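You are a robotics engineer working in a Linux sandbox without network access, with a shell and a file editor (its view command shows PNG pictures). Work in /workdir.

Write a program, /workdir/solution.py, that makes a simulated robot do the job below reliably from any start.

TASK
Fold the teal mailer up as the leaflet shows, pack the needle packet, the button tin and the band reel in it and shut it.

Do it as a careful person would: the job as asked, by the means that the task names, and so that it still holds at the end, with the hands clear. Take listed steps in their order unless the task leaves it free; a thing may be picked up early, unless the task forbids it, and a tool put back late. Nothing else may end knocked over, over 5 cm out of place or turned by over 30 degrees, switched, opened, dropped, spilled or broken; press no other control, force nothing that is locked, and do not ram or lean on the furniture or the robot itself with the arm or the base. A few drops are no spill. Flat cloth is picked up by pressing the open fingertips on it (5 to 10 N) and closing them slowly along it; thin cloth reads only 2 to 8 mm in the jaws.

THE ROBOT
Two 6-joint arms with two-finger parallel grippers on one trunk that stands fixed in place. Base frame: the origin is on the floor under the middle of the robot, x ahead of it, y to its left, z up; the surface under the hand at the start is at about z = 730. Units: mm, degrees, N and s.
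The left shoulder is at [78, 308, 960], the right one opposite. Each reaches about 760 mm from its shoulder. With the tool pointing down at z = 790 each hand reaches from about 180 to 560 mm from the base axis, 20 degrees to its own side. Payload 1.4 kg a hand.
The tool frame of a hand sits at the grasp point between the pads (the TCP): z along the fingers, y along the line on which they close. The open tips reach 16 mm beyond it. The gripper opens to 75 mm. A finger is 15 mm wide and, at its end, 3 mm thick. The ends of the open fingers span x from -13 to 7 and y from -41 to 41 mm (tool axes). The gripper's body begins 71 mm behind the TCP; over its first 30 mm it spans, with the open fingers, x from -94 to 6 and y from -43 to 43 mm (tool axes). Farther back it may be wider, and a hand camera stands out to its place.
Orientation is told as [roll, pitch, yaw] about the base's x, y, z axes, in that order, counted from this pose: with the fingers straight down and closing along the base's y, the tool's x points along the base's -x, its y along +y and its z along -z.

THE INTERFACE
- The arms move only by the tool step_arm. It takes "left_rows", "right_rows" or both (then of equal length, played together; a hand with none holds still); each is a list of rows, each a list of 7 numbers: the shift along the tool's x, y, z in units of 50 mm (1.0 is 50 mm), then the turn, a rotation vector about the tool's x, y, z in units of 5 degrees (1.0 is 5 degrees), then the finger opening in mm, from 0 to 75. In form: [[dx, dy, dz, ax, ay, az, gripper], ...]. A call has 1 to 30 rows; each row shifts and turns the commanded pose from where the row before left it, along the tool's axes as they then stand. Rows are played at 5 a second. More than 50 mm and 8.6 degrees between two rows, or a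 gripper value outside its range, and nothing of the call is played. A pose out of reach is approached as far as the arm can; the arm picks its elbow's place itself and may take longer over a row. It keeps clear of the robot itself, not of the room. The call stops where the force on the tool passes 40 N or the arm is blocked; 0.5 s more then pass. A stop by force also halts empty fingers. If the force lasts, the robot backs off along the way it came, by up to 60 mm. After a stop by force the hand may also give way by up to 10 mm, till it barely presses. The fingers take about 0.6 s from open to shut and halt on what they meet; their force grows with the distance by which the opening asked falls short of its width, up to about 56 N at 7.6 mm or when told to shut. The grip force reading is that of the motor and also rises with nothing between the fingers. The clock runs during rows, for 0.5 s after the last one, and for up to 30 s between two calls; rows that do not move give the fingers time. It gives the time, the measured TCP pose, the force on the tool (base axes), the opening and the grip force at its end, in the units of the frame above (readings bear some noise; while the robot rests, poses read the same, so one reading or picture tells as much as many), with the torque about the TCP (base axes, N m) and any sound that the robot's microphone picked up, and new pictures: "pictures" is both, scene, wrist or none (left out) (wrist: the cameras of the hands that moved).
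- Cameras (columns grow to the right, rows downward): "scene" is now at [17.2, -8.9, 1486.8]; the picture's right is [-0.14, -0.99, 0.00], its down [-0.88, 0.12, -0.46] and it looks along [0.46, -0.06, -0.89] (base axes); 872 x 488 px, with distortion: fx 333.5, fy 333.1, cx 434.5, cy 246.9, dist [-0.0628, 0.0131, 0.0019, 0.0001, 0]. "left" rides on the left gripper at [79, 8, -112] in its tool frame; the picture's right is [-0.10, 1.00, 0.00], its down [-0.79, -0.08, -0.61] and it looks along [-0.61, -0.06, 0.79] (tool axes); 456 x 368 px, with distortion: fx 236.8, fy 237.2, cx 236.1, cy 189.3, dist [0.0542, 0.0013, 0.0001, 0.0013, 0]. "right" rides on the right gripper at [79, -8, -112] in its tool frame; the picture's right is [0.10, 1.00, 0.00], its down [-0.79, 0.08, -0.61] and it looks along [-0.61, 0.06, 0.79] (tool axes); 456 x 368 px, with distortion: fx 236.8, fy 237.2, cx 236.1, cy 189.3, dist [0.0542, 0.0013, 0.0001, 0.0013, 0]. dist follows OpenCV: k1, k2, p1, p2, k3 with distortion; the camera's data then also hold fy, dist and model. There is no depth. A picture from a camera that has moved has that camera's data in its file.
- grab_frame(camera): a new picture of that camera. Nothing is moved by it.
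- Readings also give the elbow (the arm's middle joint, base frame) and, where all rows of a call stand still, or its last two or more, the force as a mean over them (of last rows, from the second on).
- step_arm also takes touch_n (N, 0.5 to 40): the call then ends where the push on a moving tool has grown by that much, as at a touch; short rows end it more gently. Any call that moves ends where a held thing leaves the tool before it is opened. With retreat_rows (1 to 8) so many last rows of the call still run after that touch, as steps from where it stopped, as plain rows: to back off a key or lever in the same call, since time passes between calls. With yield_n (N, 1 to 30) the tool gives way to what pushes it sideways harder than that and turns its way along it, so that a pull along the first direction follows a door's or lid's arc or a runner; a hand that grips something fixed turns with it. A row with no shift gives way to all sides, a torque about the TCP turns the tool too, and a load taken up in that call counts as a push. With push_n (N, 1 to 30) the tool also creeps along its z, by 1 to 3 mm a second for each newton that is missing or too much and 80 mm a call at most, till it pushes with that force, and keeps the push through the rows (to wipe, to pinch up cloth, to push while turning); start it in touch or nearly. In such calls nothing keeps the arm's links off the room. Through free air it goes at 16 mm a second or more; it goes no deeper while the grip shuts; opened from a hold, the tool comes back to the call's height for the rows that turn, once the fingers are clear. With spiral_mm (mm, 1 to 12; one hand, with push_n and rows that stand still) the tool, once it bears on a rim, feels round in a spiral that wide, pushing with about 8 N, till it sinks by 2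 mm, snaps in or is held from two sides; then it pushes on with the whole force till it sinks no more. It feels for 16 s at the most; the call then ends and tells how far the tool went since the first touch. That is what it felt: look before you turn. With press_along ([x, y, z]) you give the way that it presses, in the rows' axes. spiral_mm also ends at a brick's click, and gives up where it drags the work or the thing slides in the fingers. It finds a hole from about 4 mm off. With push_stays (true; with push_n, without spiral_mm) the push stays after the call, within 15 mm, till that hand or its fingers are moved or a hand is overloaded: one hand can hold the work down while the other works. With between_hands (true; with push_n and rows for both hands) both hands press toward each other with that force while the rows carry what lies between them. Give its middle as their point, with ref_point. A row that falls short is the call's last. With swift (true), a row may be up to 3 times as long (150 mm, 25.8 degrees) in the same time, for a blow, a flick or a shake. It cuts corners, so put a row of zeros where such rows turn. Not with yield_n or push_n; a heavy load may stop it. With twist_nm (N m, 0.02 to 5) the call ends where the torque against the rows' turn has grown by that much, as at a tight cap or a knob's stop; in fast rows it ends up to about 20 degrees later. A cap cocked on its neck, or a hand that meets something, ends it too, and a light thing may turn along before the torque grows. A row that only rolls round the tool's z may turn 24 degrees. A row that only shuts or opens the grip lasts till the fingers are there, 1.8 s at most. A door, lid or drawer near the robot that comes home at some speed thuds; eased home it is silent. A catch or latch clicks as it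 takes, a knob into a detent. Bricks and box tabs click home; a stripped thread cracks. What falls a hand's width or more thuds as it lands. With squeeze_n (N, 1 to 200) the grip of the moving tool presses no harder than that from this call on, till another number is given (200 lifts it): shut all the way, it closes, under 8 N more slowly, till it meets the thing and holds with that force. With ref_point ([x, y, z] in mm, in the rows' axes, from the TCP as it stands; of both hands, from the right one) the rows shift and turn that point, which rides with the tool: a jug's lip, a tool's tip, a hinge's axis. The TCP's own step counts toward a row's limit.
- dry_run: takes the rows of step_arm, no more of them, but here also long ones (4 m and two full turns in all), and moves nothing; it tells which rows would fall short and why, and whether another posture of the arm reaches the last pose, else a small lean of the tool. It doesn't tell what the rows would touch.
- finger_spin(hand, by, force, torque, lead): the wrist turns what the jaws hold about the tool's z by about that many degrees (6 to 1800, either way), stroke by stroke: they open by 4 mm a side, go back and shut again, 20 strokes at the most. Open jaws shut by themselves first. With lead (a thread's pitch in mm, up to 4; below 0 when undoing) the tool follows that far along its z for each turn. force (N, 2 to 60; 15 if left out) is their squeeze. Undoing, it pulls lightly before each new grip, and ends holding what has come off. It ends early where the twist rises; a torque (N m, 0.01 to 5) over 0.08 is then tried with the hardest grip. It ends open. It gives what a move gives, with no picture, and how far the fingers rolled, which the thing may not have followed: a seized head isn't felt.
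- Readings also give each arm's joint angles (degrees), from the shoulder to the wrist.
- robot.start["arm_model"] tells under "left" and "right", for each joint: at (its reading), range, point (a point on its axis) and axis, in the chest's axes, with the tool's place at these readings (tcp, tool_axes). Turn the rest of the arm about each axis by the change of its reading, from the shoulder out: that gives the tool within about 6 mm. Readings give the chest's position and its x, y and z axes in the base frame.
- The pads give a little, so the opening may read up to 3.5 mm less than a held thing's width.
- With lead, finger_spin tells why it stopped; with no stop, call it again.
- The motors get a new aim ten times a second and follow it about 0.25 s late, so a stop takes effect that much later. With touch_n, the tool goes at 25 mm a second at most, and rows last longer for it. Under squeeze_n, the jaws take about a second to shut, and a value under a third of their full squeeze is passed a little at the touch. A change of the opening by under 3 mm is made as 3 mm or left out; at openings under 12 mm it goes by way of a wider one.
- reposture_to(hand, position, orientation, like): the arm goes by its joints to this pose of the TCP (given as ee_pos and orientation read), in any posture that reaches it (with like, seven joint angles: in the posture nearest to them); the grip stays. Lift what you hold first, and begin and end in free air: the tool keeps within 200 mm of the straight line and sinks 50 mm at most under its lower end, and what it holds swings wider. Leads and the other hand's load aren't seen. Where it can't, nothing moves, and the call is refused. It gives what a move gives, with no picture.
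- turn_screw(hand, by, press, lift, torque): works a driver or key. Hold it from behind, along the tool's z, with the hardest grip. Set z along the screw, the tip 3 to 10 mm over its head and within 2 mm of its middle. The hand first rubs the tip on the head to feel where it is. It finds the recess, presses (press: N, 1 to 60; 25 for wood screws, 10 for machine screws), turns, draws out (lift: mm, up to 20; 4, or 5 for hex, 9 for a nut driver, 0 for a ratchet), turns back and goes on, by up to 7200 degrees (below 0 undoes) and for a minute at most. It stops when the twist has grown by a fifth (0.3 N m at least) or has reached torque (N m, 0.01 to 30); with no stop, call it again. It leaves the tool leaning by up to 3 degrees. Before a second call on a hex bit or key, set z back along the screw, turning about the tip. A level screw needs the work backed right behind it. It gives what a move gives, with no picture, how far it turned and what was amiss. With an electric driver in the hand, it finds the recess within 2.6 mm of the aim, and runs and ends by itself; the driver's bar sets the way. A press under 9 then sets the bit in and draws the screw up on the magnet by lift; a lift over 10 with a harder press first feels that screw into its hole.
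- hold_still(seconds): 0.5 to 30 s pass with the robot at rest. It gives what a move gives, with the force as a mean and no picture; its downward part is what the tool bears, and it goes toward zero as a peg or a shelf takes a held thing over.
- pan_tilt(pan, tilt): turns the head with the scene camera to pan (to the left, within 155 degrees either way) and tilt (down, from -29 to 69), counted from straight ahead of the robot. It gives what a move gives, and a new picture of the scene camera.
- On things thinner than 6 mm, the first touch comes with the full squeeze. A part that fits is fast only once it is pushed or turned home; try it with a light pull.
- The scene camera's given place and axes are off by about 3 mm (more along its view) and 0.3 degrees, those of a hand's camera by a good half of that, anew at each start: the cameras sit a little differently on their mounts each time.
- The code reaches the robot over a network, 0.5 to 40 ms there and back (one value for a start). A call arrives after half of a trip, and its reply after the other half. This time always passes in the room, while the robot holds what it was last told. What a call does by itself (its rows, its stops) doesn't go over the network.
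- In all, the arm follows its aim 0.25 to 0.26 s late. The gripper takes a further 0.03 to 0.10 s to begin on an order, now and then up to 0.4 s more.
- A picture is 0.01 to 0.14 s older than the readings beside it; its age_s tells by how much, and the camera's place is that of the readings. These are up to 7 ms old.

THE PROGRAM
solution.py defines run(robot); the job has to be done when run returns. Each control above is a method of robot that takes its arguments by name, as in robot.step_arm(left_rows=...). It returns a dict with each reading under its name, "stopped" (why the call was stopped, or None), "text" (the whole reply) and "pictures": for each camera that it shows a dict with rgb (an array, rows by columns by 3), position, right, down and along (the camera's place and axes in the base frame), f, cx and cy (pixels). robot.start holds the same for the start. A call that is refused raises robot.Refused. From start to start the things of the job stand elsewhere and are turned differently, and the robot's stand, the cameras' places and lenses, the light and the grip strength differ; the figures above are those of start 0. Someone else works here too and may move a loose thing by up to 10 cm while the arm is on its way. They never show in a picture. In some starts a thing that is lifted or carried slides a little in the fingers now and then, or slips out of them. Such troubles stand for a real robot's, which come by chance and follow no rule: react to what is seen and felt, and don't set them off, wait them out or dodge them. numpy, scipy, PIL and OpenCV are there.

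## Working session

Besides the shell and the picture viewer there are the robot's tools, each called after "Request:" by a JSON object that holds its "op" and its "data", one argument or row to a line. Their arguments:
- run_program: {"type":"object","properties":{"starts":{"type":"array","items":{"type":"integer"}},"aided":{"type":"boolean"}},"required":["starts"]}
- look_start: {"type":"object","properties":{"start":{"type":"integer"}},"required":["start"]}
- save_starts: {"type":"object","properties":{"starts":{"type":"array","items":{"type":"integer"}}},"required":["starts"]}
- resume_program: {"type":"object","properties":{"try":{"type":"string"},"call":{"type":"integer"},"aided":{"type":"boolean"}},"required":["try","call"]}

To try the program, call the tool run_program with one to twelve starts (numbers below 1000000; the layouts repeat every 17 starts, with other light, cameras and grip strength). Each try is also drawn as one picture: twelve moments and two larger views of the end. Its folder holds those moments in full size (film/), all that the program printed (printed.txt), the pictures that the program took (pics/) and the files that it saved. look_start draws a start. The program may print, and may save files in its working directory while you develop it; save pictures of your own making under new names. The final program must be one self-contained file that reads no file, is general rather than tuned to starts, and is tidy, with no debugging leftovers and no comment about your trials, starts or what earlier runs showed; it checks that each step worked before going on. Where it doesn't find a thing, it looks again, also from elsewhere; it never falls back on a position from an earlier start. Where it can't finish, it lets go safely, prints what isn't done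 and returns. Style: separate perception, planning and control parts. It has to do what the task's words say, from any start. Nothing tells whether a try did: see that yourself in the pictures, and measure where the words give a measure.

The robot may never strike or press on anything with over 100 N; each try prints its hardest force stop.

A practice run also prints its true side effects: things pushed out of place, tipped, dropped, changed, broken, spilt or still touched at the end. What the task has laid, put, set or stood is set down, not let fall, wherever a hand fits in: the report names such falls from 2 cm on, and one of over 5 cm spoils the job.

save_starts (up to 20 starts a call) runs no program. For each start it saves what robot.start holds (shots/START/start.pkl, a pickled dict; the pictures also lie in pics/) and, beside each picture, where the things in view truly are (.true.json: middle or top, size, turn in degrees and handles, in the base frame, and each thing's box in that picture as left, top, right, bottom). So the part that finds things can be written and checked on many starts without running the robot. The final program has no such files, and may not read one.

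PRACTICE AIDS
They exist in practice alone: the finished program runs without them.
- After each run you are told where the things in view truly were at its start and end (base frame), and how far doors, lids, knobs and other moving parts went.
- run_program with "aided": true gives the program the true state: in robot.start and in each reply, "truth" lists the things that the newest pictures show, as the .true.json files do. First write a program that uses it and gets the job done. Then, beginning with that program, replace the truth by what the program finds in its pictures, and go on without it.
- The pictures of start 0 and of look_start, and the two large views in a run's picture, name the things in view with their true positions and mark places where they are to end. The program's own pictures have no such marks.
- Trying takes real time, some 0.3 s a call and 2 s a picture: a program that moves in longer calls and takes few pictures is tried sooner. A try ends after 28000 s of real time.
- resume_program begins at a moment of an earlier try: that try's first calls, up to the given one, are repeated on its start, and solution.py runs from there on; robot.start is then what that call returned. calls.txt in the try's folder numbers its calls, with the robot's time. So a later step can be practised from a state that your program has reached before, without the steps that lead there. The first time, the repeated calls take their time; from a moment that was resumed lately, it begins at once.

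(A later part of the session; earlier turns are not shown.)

```bash
cd /workdir && cat src/g_job.py
```

```text
# ------------------------------------------------------------------------------ the job

class Job:
    """The stages of the job.  Each one looks at what is there and may be begun again after a failure."""

    def __init__(self, rig):
        self.rig = rig
        self.sightings, self.blanks = [], []
        self.things, self.packed = [], []
        self.foot, self.lead = 900.0, RIGHT

    def stages(self):
        return [("find the mailer and calibrate the arms", self.survey),
                ("put the blank in place", self.place_blank),
                ("fold the back wall up", self.back_wall),
                ("fold the front wall up", self.front_wall),
                *[(f"fold the {NAME[side]} {wall} ear in", functools.partial(self.ear, side, wall))
                  for wall in ("front", "back") for side in SIDES],
                *[(f"roll the {NAME[side]} side wall over", functools.partial(self.side_wall, side)) for side in SIDES],
                ("pack the needle packet, the button tin and the band reel", self.pack),
                ("fold the tuck flap", self.tuck),
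                *[(f"fold the {NAME[side]} wing", functools.partial(self.wing, side)) for side in SIDES],
                ("shut the lid", self.shut)]

    def find_blank(self):
        for pan in (0, 25, -25):
            self.rig.turn_head(pan)
            view = self.rig.view()
            blank = search_mailer(view, Mailer(x=400.0), range(-180, 180, 6), 300)
            blank = fit_mailer([view], blank, {"x": 20, "y": 20, "yaw": 10})[0]
            if agreement([view], blank)[1] > 0.6:
                self.rig.turn_head(0)
                self.rig.mailer, self.foot = blank, leaflet_foot(view, blank)
                self.rig.work_pose = Mailer(x=float(np.clip(self.foot - 225, 378, 412)), yaw=-90.0)
                return
        raise Failed("the flat mailer is nowhere to be seen")

    def survey(self):
        go_home(self.rig)
        self.find_blank()
        self.calibrate(8)

    def calibrate(self, count):
        """Show the flat blank to all three cameras and work out how the arms and cameras truly stand."""
        rig, number = self.rig, len(self.blanks)
        views = [rig.view()]
        for side in SIDES:
            for flight in survey_poses(rig, side, self.foot, count, number):
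                rig.fly(side, *flight, PAUSE, frame=ROOM)
                views.append(rig.view(side))
            go_home(rig, side)
        require(look(rig) < 4, "the mailer was moved while the arms were calibrated")
        sightings = [(number, view, *seen) for view in views for seen in [sight_blank(view, rig.mailer)] if seen]
        cameras = collections.Counter(view.shot.camera for _, view, *_ in sightings)
        require(cameras[HEAD] and min(cameras[LEFT], cameras[RIGHT]) >= count / 2, "too few pictures show the blank well")
        self.sightings += sightings
        calibration, self.blanks = rig.calibration.refined(self.sightings, self.blanks + [rig.mailer])
        rig.calibrate(calibration)
        rig.mailer = self.blanks[-1]

    def find_things(self):
        """Look for the things that are not packed yet; where one is missing, look from elsewhere."""
        rig, found = self.rig, []
        wanted = collections.Counter(disc=2, packet=1) - collections.Counter(thing.kind for thing in self.packed)
        grid = np.meshgrid(np.arange(150.0, 760, 2), np.arange(-620.0, 520, 2), indexing="ij")

        def note(view):
            for thing in filter(None, [*find_discs(view, grid), find_packet(view, grid)]):
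                known = [other.place for other in found] + [rig.mailer.world(other.place) for other in self.packed]
                if (all(norm(thing.place - place) > 30 for place in known)
                        and sum(other.kind == thing.kind for other in found) < wanted[thing.kind]):
                    found.append(thing)
            return len(found) == sum(wanted.values())

        complete = note(rig.view())
        for side, (ahead, heading) in itertools.product(SIDES, ((330, 40), (430, 0), (300, -50))):
            if not complete:
                rig.fly(side, To(at(side, 310, ahead, 150), aim(side, heading, 5)), PAUSE, frame=ROOM)
                complete = note(rig.view(side)) or note(rig.view())
                go_home(rig, side)
        require(complete, "not all of the things are to be seen")
        self.things = found

    def clear_floor(self, polygons):
        """Park the things that lie on this part of the table."""
        floor = Floor(polygons)
        go_home(self.rig)
        self.find_things()
        for index, thing in enumerate(self.things):
            if floor.room(thing.place) < thing.radius + 3:
                self.things[index] = park(self.rig, thing, self.things[:index] + self.things[index + 1:], floor) or thing
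                go_home(self.rig)

    def place_blank(self):
        """Clear the table and slide the blank to where one hand can get under its lid."""
        rig = self.rig
        go_home(rig)
        look(rig)
        self.lead = RIGHT if wrap(rig.mailer.yaw + 90) < 0 else LEFT
        goal = self.first_place()
        self.clear_floor(swept(rig.mailer, goal) + WORK_ZONE)
        for _ in range(8):
            look(rig)
            if apart(rig.mailer, goal) < 14:
                break
            steps = (between(rig.mailer, goal, min(1, most / apart(rig.mailer, goal))) for most in (150, 90, 50))
            step, plan = next(((step, plan) for step in steps for plan in [plan_drag(rig, step, self.foot)] if plan),
                              (None, None))
            require(plan, "the hands cannot reach the blank to slide it")
            drag(rig, step, plan)
        require(apart(rig.mailer, goal) < 25, "the blank does not follow the fingers")
        self.clear_floor(WORK_ZONE)
        if len(self.blanks) < 2:
            look(rig)
            self.calibrate(6)

    def first_place(self):
        return Mailer(x=float(np.clip(self.foot - 285, 312, 338)), y=-5.0 * self.lead, yaw=-90.0 - 30 * self.lead)

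    def back_wall(self):
        rig, side = self.rig, self.lead
        look(rig, wall_angles("back"))
        if rig.mailer["back"] < 13:
            if apart(rig.mailer, self.first_place()) > 25:
                self.place_blank()
            start_back_wall(rig, side)
            require(rig.mailer["back"] > 13, "the back crease did not take")
        for until in (148, 151):
            if rig.mailer["back"] < 83:
                finish_back_wall(rig, side, until)
        require(rig.mailer["back"] > 81, "the back wall does not stay upright")

    def front_wall(self):
        rig = self.rig
        look(rig, "back", "lid", wall_angles("front"))
        for until in (146, 149, 152):
            if rig.mailer["front"] < 85:
                raise_front_wall(rig, self.lead, Mailer(x=437.0, yaw=-90.0), until)
        require(rig.mailer["front"] > 83, "the front wall does not stay upright")

    def put_box_in_place(self):
        rig = self.rig
        if apart(rig.mailer, rig.work_pose) > 30:
            side, front = RIGHT if rig.mailer["y"] < 0 else LEFT, rig.mailer["front"]
            let_go_of_card(rig, side, 36, hold_front_wall(rig, side))
            expect(rig, {"front": front})
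            stand_by(rig)

    def fold_till(self, done, creases, hold, fold, strengths):
        """While one hand holds the mailer, fold with the other, more strongly each time; tells whether it is seen done."""
        rig, (side, grip) = self.rig, hold
        inspect(rig, *creases)
        for strength in strengths:
            if done():
                break
            if grip is not hold_front_wall:
                self.put_box_in_place()
            way_out = grip(rig, side)
            fold(rig, -side, strength)
            let_go_of_card(rig, side, 42, way_out)
            inspect(rig, *creases)
        return done()

    def ear(self, side, wall):
        name = part(side, wall + " ear")
        grip = hold_front_wall if wall == "front" else functools.partial(hold_lid, back=86)
        require(self.fold_till(lambda: self.rig.mailer[name] > 79, ("back", "front", angles(name, -45, 110)), (-side, grip),
                               lambda rig, side, until: fold_ear(rig, side, wall, until), (143, 149, 155)),
                f"the {name} does not stay in")

    def side_wall(self, side):
        """A side wall that is latched stays upright, and its two tabs have clicked."""
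        rig, name, clicks = self.rig, part(side, "outer"), self.rig.clicks
        self.fold_till(lambda: rig.mailer[name] > 80 and rig.clicks >= clicks + 2, ("back", "front", flap_angles(side)),
                       (-side, functools.partial(hold_lid, back=90)), lambda rig, side, _: roll_flap(rig, side), range(2))
        require(rig.mailer[name] > 80, f"the {NAME[side]} side wall does not latch")
        expect(rig, flap_folds(side, *LATCHED))

    def take_stock(self):
        """Find the things that were not known to be packed, and note those of them that lie in the box."""
        rig = self.rig
        go_home(rig)
        look(rig)
        self.find_things()
        inside = [(np.abs(rig.mailer.local(thing.place)[:2]) < [85, 53]).all() for thing in self.things]
        self.packed += [Thing(thing.kind, rig.mailer.local(thing.place), thing.yaw - rig.mailer.yaw)
                        for thing in itertools.compress(self.things, inside)]
        self.things = [thing for thing, packed in zip(self.things, inside) if not packed]

    def pack(self):
        """Pack the packet, then the discs."""
        rig = self.rig
        for _ in range(8):
            self.take_stock()
            if not self.things:
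                return
            self.put_box_in_place()
            thing, *others = sorted(self.things, key=lambda thing: (thing.kind != "packet", -thing.place[1]))
            taken = [np.sign(other.place[0]) for other in self.packed if other.kind == "disc"]
            plan = plan_packing(rig, thing, others, [side for side in SIDES if side not in taken])
            if plan:
                pack(rig, thing, others, plan)
            else:
                require(park(rig, thing, others, Floor(BOX_ZONE)), f"the {thing.kind} is out of reach")
        raise Failed("not all of the things are in the box")

    def tuck(self):
        require(self.fold_till(lambda: self.rig.mailer["tuck"] > 48, ("lid", angles("tuck", -10, 100)),
                               (LEFT, functools.partial(hold_lid, back=90, x=60, y=165, tilt=70)), fold_tuck, (108, 116)),
                "the tuck flap does not stay folded")

    def wing(self, side):
        name = part(side, "wing")
        require(self.fold_till(lambda: self.rig.mailer[name] > 89, ("lid", "tuck", angles(name, -15, 110)),
                               (-side, functools.partial(hold_tuck, force=5)), fold_wing, (155, 161, 166)),
                f"the {name} does not stay square")

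    def shut(self):
        """Crease the lid, lead its tuck flap into the box and press it home."""
        rig = self.rig
        for _ in range(7):
            inspect(rig, "back", lid_angles(-7, 91))
            if rig.mailer["lid"] > 87:
                return go_home(rig)
            if rig.mailer["lid"] > 30:
                shut_lid(rig, LEFT)
            else:
                self.put_box_in_place()
                crease_lid(rig, LEFT, 68)
        raise Failed("the lid does not stay shut")


def withdraw(rig):
    """Let go, and take both hands away from the work."""
    rig.move({side: [To(force=NO_FORCE)] for side in SIDES})
    for side, arm in rig.arms.items():
        if arm.opening < 1 and arm.gap > 25:
            put_back(rig, side)
    rig.move({side: [To(opening=min(75, arm.gap + 25) if arm.opening < arm.gap + 1 else arm.opening), PAUSE, PAUSE]
              for side, arm in rig.arms.items()}, squeeze_n=200)
    for side in SIDES:
        tip, axes = rig.tip(side, goal=True, frame=ROOM)
        for way_out in (-axes[:, 2] * 70 + Z * 20, -axes[:, 2] * 40 + Z * 20, Z * 60):
            try:
                rig.go(side, To(tip + way_out * (tip[2] < 215)), frame=ROOM)
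                break
            except Failed:
                continue
    go_home(rig)


def attempt(rig, stage, tries=4):
    """Run a stage; after a failure take the hands away and begin it again."""
    for left in reversed(range(tries)):
        try:
            return stage()
        except Failed as trouble:
            print(f"{trouble}; {'trying again' if left else 'giving up'}")
            withdraw(rig)
    raise Failed("no try is left")


def run(robot):
    job = Job(Rig(robot))
    stages = job.stages()
    for number, (_, stage) in enumerate(stages):
        try:
            attempt(job.rig, stage)
        except (Failed, robot.Refused) as trouble:
            print(f"Stopped: {trouble}. Not done: " + "; ".join(name for name, _ in stages[number:]))
            return
    print("The mailer is folded, packed and shut.")
```

Request:
{"op": "run_program", "data": {
  "starts": [21,40,58,76,95,113],
  "aided": true
}}

```text
start 21: the program ran to its end; ended at 1110 s after 554 calls; force stops 0; side effects: none; picture: runs/076_start21/film.png
truly, at the start (base frame, mm): teal mailer middle [330.0, -22.0, 731.0], turned -107.0 degrees; needle packet middle [533.0, -307.0, 738.0], turned 104.0 degrees; teal mailer inside top [334.0, -23.0, 733.0], turned -107.0 degrees; button tin middle [312.0, 326.0, 738.0], turned 47.0 degrees; band reel middle [325.0, -375.0, 738.0], turned 74.0 degrees; teal mailer front wall middle [248.0, 3.0, 731.0], turned to 0.0 degrees (shut 90.0, open 0.0); teal mailer left front ear middle [282.0, 111.0, 731.0], turned to -0.0 degrees (shut 90.0, open 0.0); teal mailer left outer wall middle [366.0, 97.0, 731.0], turned to -0.0 degrees (shut 90.0, open 0.0); teal mailer left wall top middle [376.0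, 131.0, 731.0], turned to 0.0 degrees (shut 90.0, open 0.0); teal mailer right wall top middle [283.0, -175.0, 731.0], turned to 0.0 degrees (shut 90.0, open 0.0); teal mailer right outer wall middle [293.0, -142.0, 731.0], turned to -0.0 degrees (shut 90.0, open 0.0); teal mailer right inner wall middle [273.0, -208.0, 731.0], turned to 0.0 degrees (shut 90.0, open 0.0); teal mailer right front ear middle [216.0, -107.0, 731.0], turned to -0.0 degrees (shut 90.0, open 0.0); teal mailer back wall middle [412.0, -47.0, 731.0], turned to -0.0 degrees (shut 90.0, open 0.0); teal mailer left inner wall middle [386.0, 163.0, 731.0], turned to 0.0 degrees (shut 90.0, open 0.0); teal mailer left back ear middle [443.0, 62.0, 731.0], turned to 0.0 degrees (shut 90.0, open 0.0)
truly, at the end (base frame, mm): teal mailer middle [392.0, 4.0, 731.0], turned -90.0 degrees; needle packet middle [533.0, -307.0, 738.0], turned 104.0 degrees; teal mailer inside top [396.0, 4.0, 733.0], turned -90.0 degrees; button tin middle [312.0, 326.0, 738.0], turned 47.0 degrees; band reel middle [325.0, -375.0, 738.0], turned 74.0 degrees; wing nut middle [285.0, 516.0, 739.0], turned 16.0 degrees; frame riser middle [215.0, 516.0, 737.0], turned 90.0 degrees; wing nut middle [285.0, 574.0, 739.0], turned 4.0 degrees; heddle block middle [375.0, 615.0, 751.0], turned -84.0 degrees; frame riser middle [215.0, 574.0, 737.0], turned 90.0 degrees; teal mailer right inner wall middle [391.0, -190.0, 734.0], turned to 1.0 degrees (shut 90.0, open 0.0); teal mailer left wall top middle [393.0, 139.0, 783.0], turned to 33.0 degrees (shut 90.0, open 0.0); wing nut middle [285.0, 632.0, 739.0], turned -8.0 degrees; wound shuttle middle [460.0, 605.0, 739.0], turned -93.0 degrees; teal mailer left lid wing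 middle [455.0, 108.0, 847.0], turned to 1.8 degrees (shut 90.0, open 0.0); teal mailer right lid wing middle [454.0, -102.0, 847.0], turned to 0.1 degrees (shut 90.0, open 0.0)
truly, parts that move: teal mailer front wall turns from 90 (shut) to 0 (open) degrees: 0 at the start, 0 to 147.9 on the way, 80.8 at the end; teal mailer left front ear turns from 90 (shut) to 0 (open) degrees: -0 at the start, -24.9 to 147 on the way, 78.5 at the end; teal mailer left outer wall turns from 90 (shut) to 0 (open) degrees: -0 at the start, -0 to 90.5 on the way, 49.1 at the end; teal mailer left wall top turns from 90 (shut) to 0 (open) degrees: 0 at the start, -0.7 to 64.2 on the way, 33 at the end; teal mailer right wall top turns from 90 (shut) to 0 (open) degrees: 0 at the start, -0.7 to 1.2 on the way, 0.9 at the end; teal mailer right outer wall turns from 90 (shut) to 0 (open) degrees: -0 at the start, -3.3 to 5.4 on the way, 0.6 at the end; teal mailer right inner wall turns from 90 (shut) to 0 (open) degrees: 0 at the start, 0 to 2 on the way, 1 at the end; teal mailer right front ear turns from 90 (shut) to 0 (open) degrees: -0 at the start, -24.9 to 146 on the way, 85.6 at the end
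the left side wall does not latch; trying again
stopped in row 2 (left hand): the held thing left the tool; the commanded pose is now the measured one; trying again
the left side wall does not latch; giving up

start 40: the program ran to its end; ended at 1204 s after 599 calls; force stops 0; side effects: none; picture: runs/076_start40/film.png
truly, at the start (base frame, mm): teal mailer middle [444.0, -151.0, 731.0], turned -117.0 degrees; needle packet middle [560.0, -476.0, 738.0], turned -171.0 degrees; teal mailer inside top [447.0, -153.0, 733.0], turned -117.0 degrees; button tin middle [403.0, 163.0, 738.0], turned 164.0 degrees; band reel middle [397.0, -455.0, 738.0], turned -138.0 degrees; teal mailer right inner wall middle [356.0, -324.0, 731.0], turned to 0.0 degrees (shut 90.0, open 0.0); teal mailer right front ear middle [317.0, -214.0, 731.0], turned to -0.0 degrees (shut 90.0, open 0.0); teal mailer right wall top middle [371.0, -293.0, 731.0], turned to 0.0 degrees (shut 90.0, open 0.0); teal mailer front wall middle [368.0, -112.0, 731.0], turned to 0.0 degrees (shut 90.0, open 0.0); teal mailer left front ear middle [420.0, -11.0, 731.0], turned to -0.0 degrees (shut 90.0, open 0.0); teal mailer right outer wall middle [387.0, -262.0, 731.0], turned to -0.0 degrees (shut 90.0, open 0.0); teal mailer right back ear middle [467.0, -290.0, 731.0], turned to 0.0 degrees (shut 90.0, open 0.0); teal mailer left outer wall middle [500.0, -39.0, 731.0], turned to -0.0 degrees (shut 90.0, open 0.0); teal mailer left wall top middle [516.0, -8.0, 731.0], turned to 0.0 degrees (shut 90.0, open 0.0); teal mailer left inner wall middle [532.0, 22.0, 731.0], turned to 0.0 degrees (shut 90.0, open 0.0); teal mailer back wall middle [520.0, -190.0, 731.0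], turned to -0.0 degrees (shut 90.0, open 0.0)
truly, at the end (base frame, mm): frame riser middle [365.0, 416.0, 737.0], turned 90.0 degrees; frame riser middle [365.0, 474.0, 737.0], turned 90.0 degrees; wing nut middle [435.0, 416.0, 739.0], turned 16.0 degrees; wing nut middle [435.0, 474.0, 739.0], turned 4.0 degrees; frame riser middle [365.0, 532.0, 737.0], turned 90.0 degrees; wing nut middle [435.0, 532.0, 739.0], turned -8.0 degrees; heddle block middle [525.0, 515.0, 751.0], turned -84.0 degrees; heddle block middle [525.0, 580.0, 751.0], turned -96.0 degrees; teal mailer right wall top middle [379.0, -91.0, 795.0], turned to 81.5 degrees (shut 90.0, open 0.0); teal mailer left wall top middle [389.0, 89.0, 795.0], turned to 80.8 degrees (shut 90.0, open 0.0); teal mailer right outer wall middle [379.0, -94.0, 763.0], turned to 89.6 degrees (shut 90.0, open 0.0); teal mailer right inner wall middle [379.0, -87.0, 765.0], turned to 97.8 degrees (shut 90.0, open 0.0); teal mailer left outer wall middle [389.0, 93.0, 763.0], turned to 89.6 degrees (shut 90.0, open 0.0); wound shuttle middle [610.0, 505.0, 739.0], turned -93.0 degrees; teal mailer left inner wall middle [389.0, 86.0, 765.0], turned to 98.4 degrees (shut 90.0, open 0.0); teal mailer lid middle [385.0, -1.0, 792.0], turned to 91.5 degrees (shut 90.0, open 0.0)
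truly, parts that move: teal mailer right inner wall turns from 90 (shut) to 0 (open) degrees: 0 at the start, 0 to 110.4 on the way, 97.8 at the end; teal mailer right front ear turns from 90 (shut) to 0 (open) degrees: -0 at the start, -22 to 146.7 on the way, 89.5 at the end; teal mailer right wall top turns from 90 (shut) to 0 (open) degrees: 0 at the start, -0.8 to 98.4 on the way, 81.5 at the end; teal mailer front wall turns from 90 (shut) to 0 (open) degrees: 0 at the start, -0.4 to 146.8 on the way, 89.3 at the end; teal mailer left front ear turns from 90 (shut) to 0 (open) degrees: -0 at the start, -22 to 146.1 on the way, 89.5 at the end; teal mailer right outer wall turns from 90 (shut) to 0 (open) degrees: -0 at the start, -3.5 to 90.4 on the way, 89.6 at the end; teal mailer right back ear turns from 90 (shut) to 0 (open) degrees: 0 at the start, -26.3 to 140.4 on the way, 89.5 at the end; teal mailer left outer wall turns from 90 (shut) to 0 (open) degrees: -0 at the start, -0.1 to 90.4 on the way, 89.6 at the end

start 58: the program ran to its end; ended at 1002 s after 521 calls; force stops 0; side effects: none; picture: runs/076_start58/film.png
truly, at the start (base frame, mm): teal mailer middle [401.0, -153.0, 731.0], turned -123.0 degrees; needle packet middle [411.0, -442.0, 738.0], turned -73.0 degrees; teal mailer inside top [404.0, -155.0, 733.0], turned -123.0 degrees; button tin middle [241.0, 167.0, 738.0], turned -178.0 degrees; band reel middle [273.0, -414.0, 738.0], turned -67.0 degrees; teal mailer front wall middle [329.0, -106.0, 731.0], turned to 0.0 degrees (shut 90.0, open 0.0); teal mailer left front ear middle [393.0, -12.0, 731.0], turned to -0.0 degrees (shut 90.0, open 0.0); teal mailer right front ear middle [268.0,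 -202.0, 731.0], turned to -0.0 degrees (shut 90.0, open 0.0); teal mailer left outer wall middle [469.0, -49.0, 731.0], turned to -0.0 degrees (shut 90.0, open 0.0); teal mailer right inner wall middle [294.0, -315.0, 731.0], turned to 0.0 degrees (shut 90.0, open 0.0); teal mailer right wall top middle [313.0, -286.0, 731.0], turned to 0.0 degrees (shut 90.0, open 0.0); teal mailer right outer wall middle [332.0, -257.0, 731.0], turned to -0.0 degrees (shut 90.0, open 0.0); teal mailer left wall top middle [489.0, -19.0, 731.0], turned to 0.0 degrees (shut 90.0, open 0.0); teal mailer left inner wall middle [507.0, 9.0, 731.0], turned to 0.0 degrees (shut 90.0, open 0.0); teal mailer right back ear middle [408.0, -294.0, 731.0], turned to 0.0 degrees (shut 90.0, open 0.0); teal mailer back wall middle [472.0, -200.0, 731.0], turned to -0.0 degrees (shut 90.0, open 0.0)
truly, at the end (base frame, mm): teal mailer middle [373.0, 14.0, 731.0], turned -47.0 degrees; needle packet middle [359.0, 26.0, 741.0], turned 37.0 degrees; teal mailer inside top [376.0, 17.0, 733.0], turned -47.0 degrees; button tin middle [346.0, 71.0, 741.0], turned -159.0 degrees; band reel middle [401.0, 3.0, 741.0], turned 124.0 degrees; wing nut middle [335.0, 466.0, 739.0], turned 16.0 degrees; frame riser middle [265.0, 466.0, 737.0], turned 90.0 degrees; wing nut middle [335.0, 524.0, 739.0], turned 4.0 degrees; frame riser middle [265.0, 524.0, 737.0], turned 90.0 degrees; heddle block middle [425.0, 565.0, 751.0], turned -84.0 degrees; wing nut middle [335.0, 582.0, 739.0], turned -8.0 degrees; teal mailer left lid wing middle [337.0, 125.0, 847.0], turned to 1.5 degrees (shut 90.0, open 0.0); frame riser middle [265.0, 582.0, 737.0], turned 90.0 degrees; wound shuttle middle [510.0, 555.0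, 739.0], turned -93.0 degrees; heddle block middle [425.0, 630.0, 751.0], turned -96.0 degrees; teal mailer tuck flap middle [407.0, 46.0, 927.0], turned to -0.2 degrees (shut 90.0, open 0.0)
truly, parts that move: teal mailer front wall turns from 90 (shut) to 0 (open) degrees: 0 at the start, -0.4 to 153.6 on the way, 90.5 at the end; teal mailer left front ear turns from 90 (shut) to 0 (open) degrees: -0 at the start, -44.2 to 146.5 on the way, 89.5 at the end; teal mailer right front ear turns from 90 (shut) to 0 (open) degrees: -0 at the start, -44.2 to 147.6 on the way, 89.5 at the end; teal mailer left outer wall turns from 90 (shut) to 0 (open) degrees: -0 at the start, -0.7 to 90.4 on the way, 89.6 at the end; teal mailer right inner wall turns from 90 (shut) to 0 (open) degrees: 0 at the start, -0.1 to 102.8 on the way, 95.8 at the end; teal mailer right wall top turns from 90 (shut) to 0 (open) degrees: 0 at the start, -0.9 to 98.5 on the way, 83.5 at the end; teal mailer right outer wall turns from 90 (shut) to 0 (open) degrees: -0 at the start, -2.9 to 90.4 on the way, 89.6 at the end; teal mailer left wall top turns from 90 (shut) to 0 (open) degrees: 0 at the start, -0.8 to 98.1 on the way, 82.2 at the end
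the left hand did not get hold of the card; trying again
the left hand did not get hold of the card; trying again
the mailer has been moved; giving up

start 76: the program ran to its end; ended at 36 s after 36 calls; force stops 0; side effects: none; picture: runs/076_start76/film.png
truly, at the start (base frame, mm): teal mailer middle [282.0, -100.0, 731.0], turned -85.0 degrees; needle packet middle [429.0, -424.0, 738.0], turned 140.0 degrees; teal mailer inside top [286.0, -100.0, 733.0], turned -85.0 degrees; button tin middle [415.0, 138.0, 738.0], turned -82.0 degrees; band reel middle [437.0, -317.0, 738.0], turned -65.0 degrees; teal mailer left outer wall middle [272.0, 24.0, 731.0], turned to -0.0 degrees (shut 90.0, open 0.0); teal mailer right inner wall middle [298.0, -294.0, 731.0], turned to 0.0 degrees (shut 90.0, open 0.0); teal mailer right wall top middle [296.0, -260.0, 731.0], turned to 0.0 degrees (shut 90.0, open 0.0); teal mailer left wall top middle [269.0, 59.0, 731.0], turned to 0.0 degrees (shut 90.0, open 0.0); teal mailer right outer wall middle [293.0, -225.0, 731.0], turned to -0.0 degrees (shut 90.0, open 0.0); teal mailer left front ear middle [189.0, 6.0, 731.0], turned to -0.0 degrees (shut 90.0, open 0.0); teal mailer left back ear middle [357.0, 20.0, 731.0], turned to 0.0 degrees (shut 90.0, open 0.0); teal mailer left inner wall middle [266.0, 93.0, 731.0], turned to 0.0 degrees (shut 90.0, open 0.0); teal mailer right back ear middle [376.0, -207.0, 731.0], turned to 0.0 degrees (shut 90.0, open 0.0); teal mailer right front ear middle [208.0, -221.0, 731.0], turned to -0.0 degrees (shut 90.0, open 0.0); teal mailer front wall middle [197.0, -108.0, 731.0], turned to 0.0 degrees (shut 90.0, open 0.0)
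truly, at the end (base frame, mm): teal mailer middle [282.0, -100.0, 731.0], turned -85.0 degrees; needle packet middle [429.0, -424.0, 738.0], turned 140.0 degrees; teal mailer inside top [286.0, -100.0, 733.0], turned -85.0 degrees; button tin middle [415.0, 138.0, 738.0], turned -82.0 degrees; band reel middle [437.0, -317.0, 738.0], turned -65.0 degrees; wing nut middle [285.0, 466.0, 739.0], turned 16.0 degrees; teal mailer right inner wall middle [298.0, -294.0, 731.0], turned to 0.0 degrees (shut 90.0, open 0.0); wing nut middle [285.0, 524.0, 739.0], turned 4.0 degrees; frame riser middle [215.0, 466.0, 737.0], turned 90.0 degrees; heddle block middle [375.0, 565.0, 751.0], turned -84.0 degrees; teal mailer right wall top middle [296.0, -260.0, 731.0], turned to 0.0 degrees (shut 90.0, open 0.0); frame riser middle [215.0, 524.0, 737.0], turned 90.0 degrees; wing nut middle [285.0, 582.0, 739.0], turned -8.0 degrees; teal mailer right outer wall middle [293.0, -225.0, 731.0], turned to -0.0 degrees (shut 90.0, open 0.0); wound shuttle middle [460.0, 555.0, 739.0], turned -93.0 degrees; teal mailer right back ear middle [376.0, -207.0, 731.0], turned to 0.0 degrees (shut 90.0, open 0.0)
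truly, parts that move: teal mailer left outer wall turns from 90 (shut) to 0 (open) degrees: -0 at the start, -0 to -0 on the way, -0 at the end; teal mailer right inner wall turns from 90 (shut) to 0 (open) degrees: 0 at the start, 0 to 0 on the way, 0 at the end; teal mailer right wall top turns from 90 (shut) to 0 (open) degrees: 0 at the start, 0 to 0 on the way, 0 at the end; teal mailer left wall top turns from 90 (shut) to 0 (open) degrees: 0 at the start, 0 to 0 on the way, 0 at the end; teal mailer right outer wall turns from 90 (shut) to 0 (open) degrees: -0 at the start, -0 to -0 on the way, -0 at the end; teal mailer left front ear turns from 90 (shut) to 0 (open) degrees: -0 at the start, -0 to -0 on the way, -0 at the end; teal mailer left back ear turns from 90 (shut) to 0 (open) degrees: 0 at the start, 0 to 0 on the way, 0 at the end; teal mailer left inner wall turns from 90 (shut) to 0 (open) degrees: 0 at the start, 0 to 0 on the way, 0 at the end
the flat mailer is nowhere to be seen; trying again
the flat mailer is nowhere to be seen; trying again
the flat mailer is nowhere to be seen; giving up

start 95: the program ran to its end; ended at 469 s after 239 calls; force stops 0; side effects: none; picture: runs/076_start95/film.png
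truly, at the start (base frame, mm): teal mailer middle [476.0, 118.0, 731.0], turned 164.0 degrees; needle packet middle [458.0, -315.0, 738.0], turned 7.0 degrees; teal mailer inside top [474.0, 114.0, 733.0], turned 164.0 degrees; button tin middle [353.0, 334.0, 738.0], turned -50.0 degrees; band reel middle [359.0, -248.0, 738.0], turned 102.0 degrees; teal mailer right outer wall middle [355.0, 152.0, 731.0], turned to -0.0 degrees (shut 90.0, open 0.0); teal mailer right wall top middle [322.0, 161.0, 731.0], turned to -0.0 degrees (shut 90.0, open 0.0); teal mailer right front ear middle [389.0, 230.0, 731.0], turned to -0.0 degrees (shut 90.0, open 0.0); teal mailer right inner wall middle [289.0, 170.0, 731.0], turned to -0.0 degrees (shut 90.0, open 0.0); teal mailer right back ear middle [343.0, 68.0, 731.0], turned to 0.0 degrees (shut 90.0, open 0.0); teal mailer front wall middle [499.0, 200.0, 731.0], turned to 0.0 degrees (shut 90.0, open 0.0); teal mailer back wall middle [452.0, 35.0, 731.0], turned to -0.0 degrees (shut 90.0, open 0.0); teal mailer right lid wing middle [328.0, -17.0, 731.0], turned to 0.0 degrees (shut 90.0, open 0.0); teal mailer lid middle [430.0, -45.0, 731.0], turned to -0.0 degrees (shut 90.0, open 0.0); teal mailer tuck flap middle [408.0, -123.0, 731.0], turned to -0.0 degrees (shut 90.0, open 0.0); teal mailer left front ear middle [608.0, 168.0, 731.0], turned to -0.0 degrees (shut 90.0, open 0.0)
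truly, at the end (base frame, mm): teal mailer middle [353.0, -10.0, 731.0], turned -123.0 degrees; needle packet middle [555.0, -316.0, 738.0], turned -1.0 degrees; teal mailer inside top [356.0, -12.0, 733.0], turned -123.0 degrees; button tin middle [353.0, 334.0, 738.0], turned -50.0 degrees; band reel middle [315.0, -318.0, 738.0], turned 89.0 degrees; frame riser middle [365.0, 566.0, 737.0], turned 90.0 degrees; wing nut middle [435.0, 566.0, 739.0], turned 16.0 degrees; frame riser middle [365.0, 624.0, 737.0], turned 90.0 degrees; wing nut middle [435.0, 624.0, 739.0], turned 4.0 degrees; teal mailer right lid wing middle [439.0, -190.0, 732.0], turned to 0.1 degrees (shut 90.0, open 0.0); teal mailer right inner wall middle [248.0, -173.0, 732.0], turned to -0.0 degrees (shut 90.0, open 0.0); teal mailer right back ear middle [363.0, -151.0, 732.0], turned to 0.1 degrees (shut 90.0, open 0.0); teal mailer left front ear middle [343.0, 131.0, 732.0], turned to 0.2 degrees (shut 90.0, open 0.0); teal mailer right wall top middle [267.0, -145.0, 732.0], turned to 0.0 degrees (shut 90.0, open 0.0); teal mailer left inner wall middle [457.0, 154.0, 732.0], turned to 0.3 degrees (shut 90.0, open 0.0); frame riser middle [365.0, 682.0, 737.0], turned 90.0 degrees
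truly, parts that move: teal mailer right outer wall turns from 90 (shut) to 0 (open) degrees: -0 at the start, -0.1 to 0.1 on the way, 0 at the end; teal mailer right wall top turns from 90 (shut) to 0 (open) degrees: -0 at the start, -0 to -0 on the way, 0 at the end; teal mailer right front ear turns from 90 (shut) to 0 (open) degrees: -0 at the start, -0 to 0.2 on the way, 0.2 at the end; teal mailer right inner wall turns from 90 (shut) to 0 (open) degrees: -0 at the start, -0 to -0 on the way, -0 at the end; teal mailer right back ear turns from 90 (shut) to 0 (open) degrees: 0 at the start, 0 to 0.1 on the way, 0.1 at the end; teal mailer front wall turns from 90 (shut) to 0 (open) degrees: 0 at the start, -0.5 to 0.1 on the way, 0.1 at the end; teal mailer back wall turns from 90 (shut) to 0 (open) degrees: -0 at the start, -0.1 to -0 on the way, 0 at the end; teal mailer right lid wing turns from 90 (shut) to 0 (open) degrees: 0 at the start, 0 to 0.1 on the way, 0.1 at the end
the left hand fell short; trying again
the finger did not get under the lid; trying again
the finger did not get under the lid; trying again
the finger did not get under the lid; giving up

start 113: the program ran to its end; ended at 1171 s after 588 calls; force stops 0; side effects: none; picture: runs/076_start113/film.png
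truly, at the start (base frame, mm): teal mailer middle [388.0, -179.0, 731.0], turned -81.0 degrees; needle packet middle [610.0, -362.0, 738.0], turned -73.0 degrees; teal mailer inside top [392.0, -178.0, 733.0], turned -81.0 degrees; button tin middle [549.0, 304.0, 738.0], turned 123.0 degrees; band reel middle [348.0, -476.0, 738.0], turned 163.0 degrees; teal mailer left inner wall middle [357.0, 13.0, 731.0], turned to 0.0 degrees (shut 90.0, open 0.0); teal mailer left front ear middle [287.0, -79.0, 731.0], turned to -0.0 degrees (shut 90.0, open 0.0); teal mailer left wall top middle [363.0, -21.0, 731.0], turned to 0.0 degrees (shut 90.0, open 0.0); teal mailer right front ear middle [322.0, -304.0, 731.0], turned to -0.0 degrees (shut 90.0, open 0.0); teal mailer left outer wall middle [368.0, -55.0, 731.0], turned to -0.0 degrees (shut 90.0, open 0.0); teal mailer front wall middle [303.0, -192.0, 731.0], turned to 0.0 degrees (shut 90.0, open 0.0); teal mailer right outer wall middle [407.0, -302.0, 731.0], turned to -0.0 degrees (shut 90.0, open 0.0); teal mailer right wall top middle [413.0, -337.0, 731.0], turned to 0.0 degrees (shut 90.0, open 0.0); teal mailer right inner wall middle [418.0, -370.0, 731.0], turned to 0.0 degrees (shut 90.0, open 0.0); teal mailer left back ear middle [453.0, -53.0, 731.0], turned to 0.0 degrees (shut 90.0, open 0.0); teal mailer right back ear middle [488.0, -278.0, 731.0], turned to 0.0 degrees (shut 90.0, open 0.0)
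truly, at the end (base frame, mm): frame riser middle [365.0, 466.0, 737.0], turned 90.0 degrees; wing nut middle [435.0, 466.0, 739.0], turned 16.0 degrees; frame riser middle [365.0, 524.0, 737.0], turned 90.0 degrees; wing nut middle [435.0, 524.0, 739.0], turned 4.0 degrees; frame riser middle [365.0, 582.0, 737.0], turned 90.0 degrees; wing nut middle [435.0, 582.0, 739.0], turned -8.0 degrees; heddle block middle [525.0, 565.0, 751.0], turned -84.0 degrees; teal mailer right wall top middle [399.0, -93.0, 795.0], turned to 81.9 degrees (shut 90.0, open 0.0); teal mailer left wall top middle [403.0, 87.0, 795.0], turned to 81.1 degrees (shut 90.0, open 0.0); heddle block middle [525.0, 630.0, 751.0], turned -96.0 degrees; teal mailer right outer wall middle [399.0, -96.0, 763.0], turned to 89.6 degrees (shut 90.0, open 0.0); teal mailer left outer wall middle [403.0, 91.0, 763.0], turned to 89.6 degrees (shut 90.0, open 0.0); teal mailer right inner wall middle [399.0, -89.0, 764.0], turned to 97.4 degrees (shut 90.0, open 0.0); teal mailer left inner wall middle [403.0, 84.0, 765.0], turned to 98.2 degrees (shut 90.0, open 0.0); teal mailer right lid wing middle [401.0, -83.0, 769.0], turned to 94.2 degrees (shut 90.0, open 0.0); wound shuttle middle [610.0, 555.0, 739.0], turned -93.0 degrees
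truly, parts that move: teal mailer left inner wall turns from 90 (shut) to 0 (open) degrees: 0 at the start, 0 to 110.7 on the way, 98.2 at the end; teal mailer left front ear turns from 90 (shut) to 0 (open) degrees: -0 at the start, -29.1 to 147.8 on the way, 89.5 at the end; teal mailer left wall top turns from 90 (shut) to 0 (open) degrees: 0 at the start, -0.8 to 98.8 on the way, 81.1 at the end; teal mailer right front ear turns from 90 (shut) to 0 (open) degrees: -0 at the start, -29.1 to 146.6 on the way, 89.5 at the end; teal mailer left outer wall turns from 90 (shut) to 0 (open) degrees: -0 at the start, -2.4 to 90.4 on the way, 89.6 at the end; teal mailer front wall turns from 90 (shut) to 0 (open) degrees: 0 at the start, 0 to 149.7 on the way, 89.3 at the end; teal mailer right outer wall turns from 90 (shut) to 0 (open) degrees: -0 at the start, -0.5 to 90.4 on the way, 89.6 at the end; teal mailer right wall top turns from 90 (shut) to 0 (open) degrees: 0 at the start, -0.8 to 98.3 on the way, 81.9 at the end
the back crease did not take; trying again
```

```bash
cd /workdir && for s in 21 40 58 76 95 113; do echo "=== $s"; grep -n "^==\|trying\|giving\|Traceback\|Error" runs/076_start$s/out.txt | cut -c1-200; done
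```

```text
=== 21
1:== 0 find the mailer and calibrate the arms from #0 t=0
3:== 1 put the blank in place from #43 t=106
14:== 2 fold the back wall up from #99 t=227
23:== 3 fold the front wall up from #146 t=330
31:== 4 fold the left front ear in from #197 t=423
36:== 5 fold the right front ear in from #228 t=480
41:== 6 fold the left back ear in from #258 t=535
46:== 7 fold the right back ear in from #286 t=586
51:== 8 roll the left side wall over from #314 t=636
67:#398 >>> the left side wall does not latch; trying again
90:#463 >>> stopped in row 2 (left hand): the held thing left the tool; the commanded pose is now the measured one; trying again
118:#549 >>> the left side wall does not latch; giving up
119:Traceback (most recent call last):
=== 40
1:== 0 find the mailer and calibrate the arms from #0 t=0
3:== 1 put the blank in place from #40 t=92
14:== 2 fold the back wall up from #108 t=248
23:== 3 fold the front wall up from #156 t=351
31:== 4 fold the left front ear in from #208 t=448
36:== 5 fold the right front ear in from #238 t=504
41:== 6 fold the left back ear in from #267 t=558
46:== 7 fold the right back ear in from #295 t=609
51:== 8 roll the left side wall over from #323 t=659
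57:== 9 roll the right side wall over from #359 t=723
67:== 10 pack the needle packet, the button tin and the band reel from #397 t=793
75:== 11 fold the tuck flap from #451 t=892
81:== 12 fold the left wing from #479 t=937
87:== 13 fold the right wing from #528 t=1036
91:== 14 shut the lid from #555 t=1086
113:== end #599 t=1204
=== 58
1:== 0 find the mailer and calibrate the arms from #0 t=0
3:== 1 put the blank in place from #41 t=84
12:== 2 fold the back wall up from #103 t=223
21:== 3 fold the front wall up from #151 t=327
31:== 4 fold the left front ear in from #230 t=476
36:== 5 fold the right front ear in from #261 t=532
41:== 6 fold the left back ear in from #291 t=586
46:== 7 fold the right back ear in from #318 t=636
51:== 8 roll the left side wall over from #345 t=685
59:== 9 roll the right side wall over from #379 t=745
65:== 10 pack the needle packet, the button tin and the band reel from #412 t=806
73:== 11 fold the tuck flap from #466 t=906
76:#474 >>> the left hand did not get hold of the card; trying again
82:#502 >>> the left hand did not get hold of the card; trying again
85:#516 >>> the mailer has been moved; giving up
86:Traceback (most recent call last):
=== 76
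1:== 0 find the mailer and calibrate the arms from #0 t=0
2:#7 >>> the flat mailer is nowhere to be seen; trying again
3:#19 >>> the flat mailer is nowhere to be seen; trying again
4:#31 >>> the flat mailer is nowhere to be seen; giving up
5:Traceback (most recent call last):
=== 95
1:== 0 find the mailer and calibrate the arms from #0 t=0
3:== 1 put the blank in place from #44 t=102
12:#87 >>> the left hand fell short; trying again
33:== 2 fold the back wall up from #179 t=348
38:#194 >>> the finger did not get under the lid; trying again
43:#214 >>> the finger did not get under the lid; trying again
48:#234 >>> the finger did not get under the lid; giving up
49:Traceback (most recent call last):
=== 113
1:== 0 find the mailer and calibrate the arms from #0 t=0
3:== 1 put the blank in place from #42 t=94
12:== 2 fold the back wall up from #92 t=218
18:#112 >>> the back crease did not take; trying again
27:== 3 fold the front wall up from #165 t=369
35:== 4 fold the left front ear in from #217 t=463
40:== 5 fold the right front ear in from #248 t=519
45:== 6 fold the left back ear in from #278 t=573
50:== 7 fold the right back ear in from #306 t=623
55:== 8 roll the left side wall over from #334 t=672
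65:== 9 roll the right side wall over from #372 t=739
73:== 10 pack the needle packet, the button tin and the band reel from #406 t=803
81:== 11 fold the tuck flap from #460 t=906
87:== 12 fold the left wing from #488 t=952
91:== 13 fold the right wing from #516 t=1003
95:== 14 shut the lid from #544 t=1054
117:== end #588 t=1171
```

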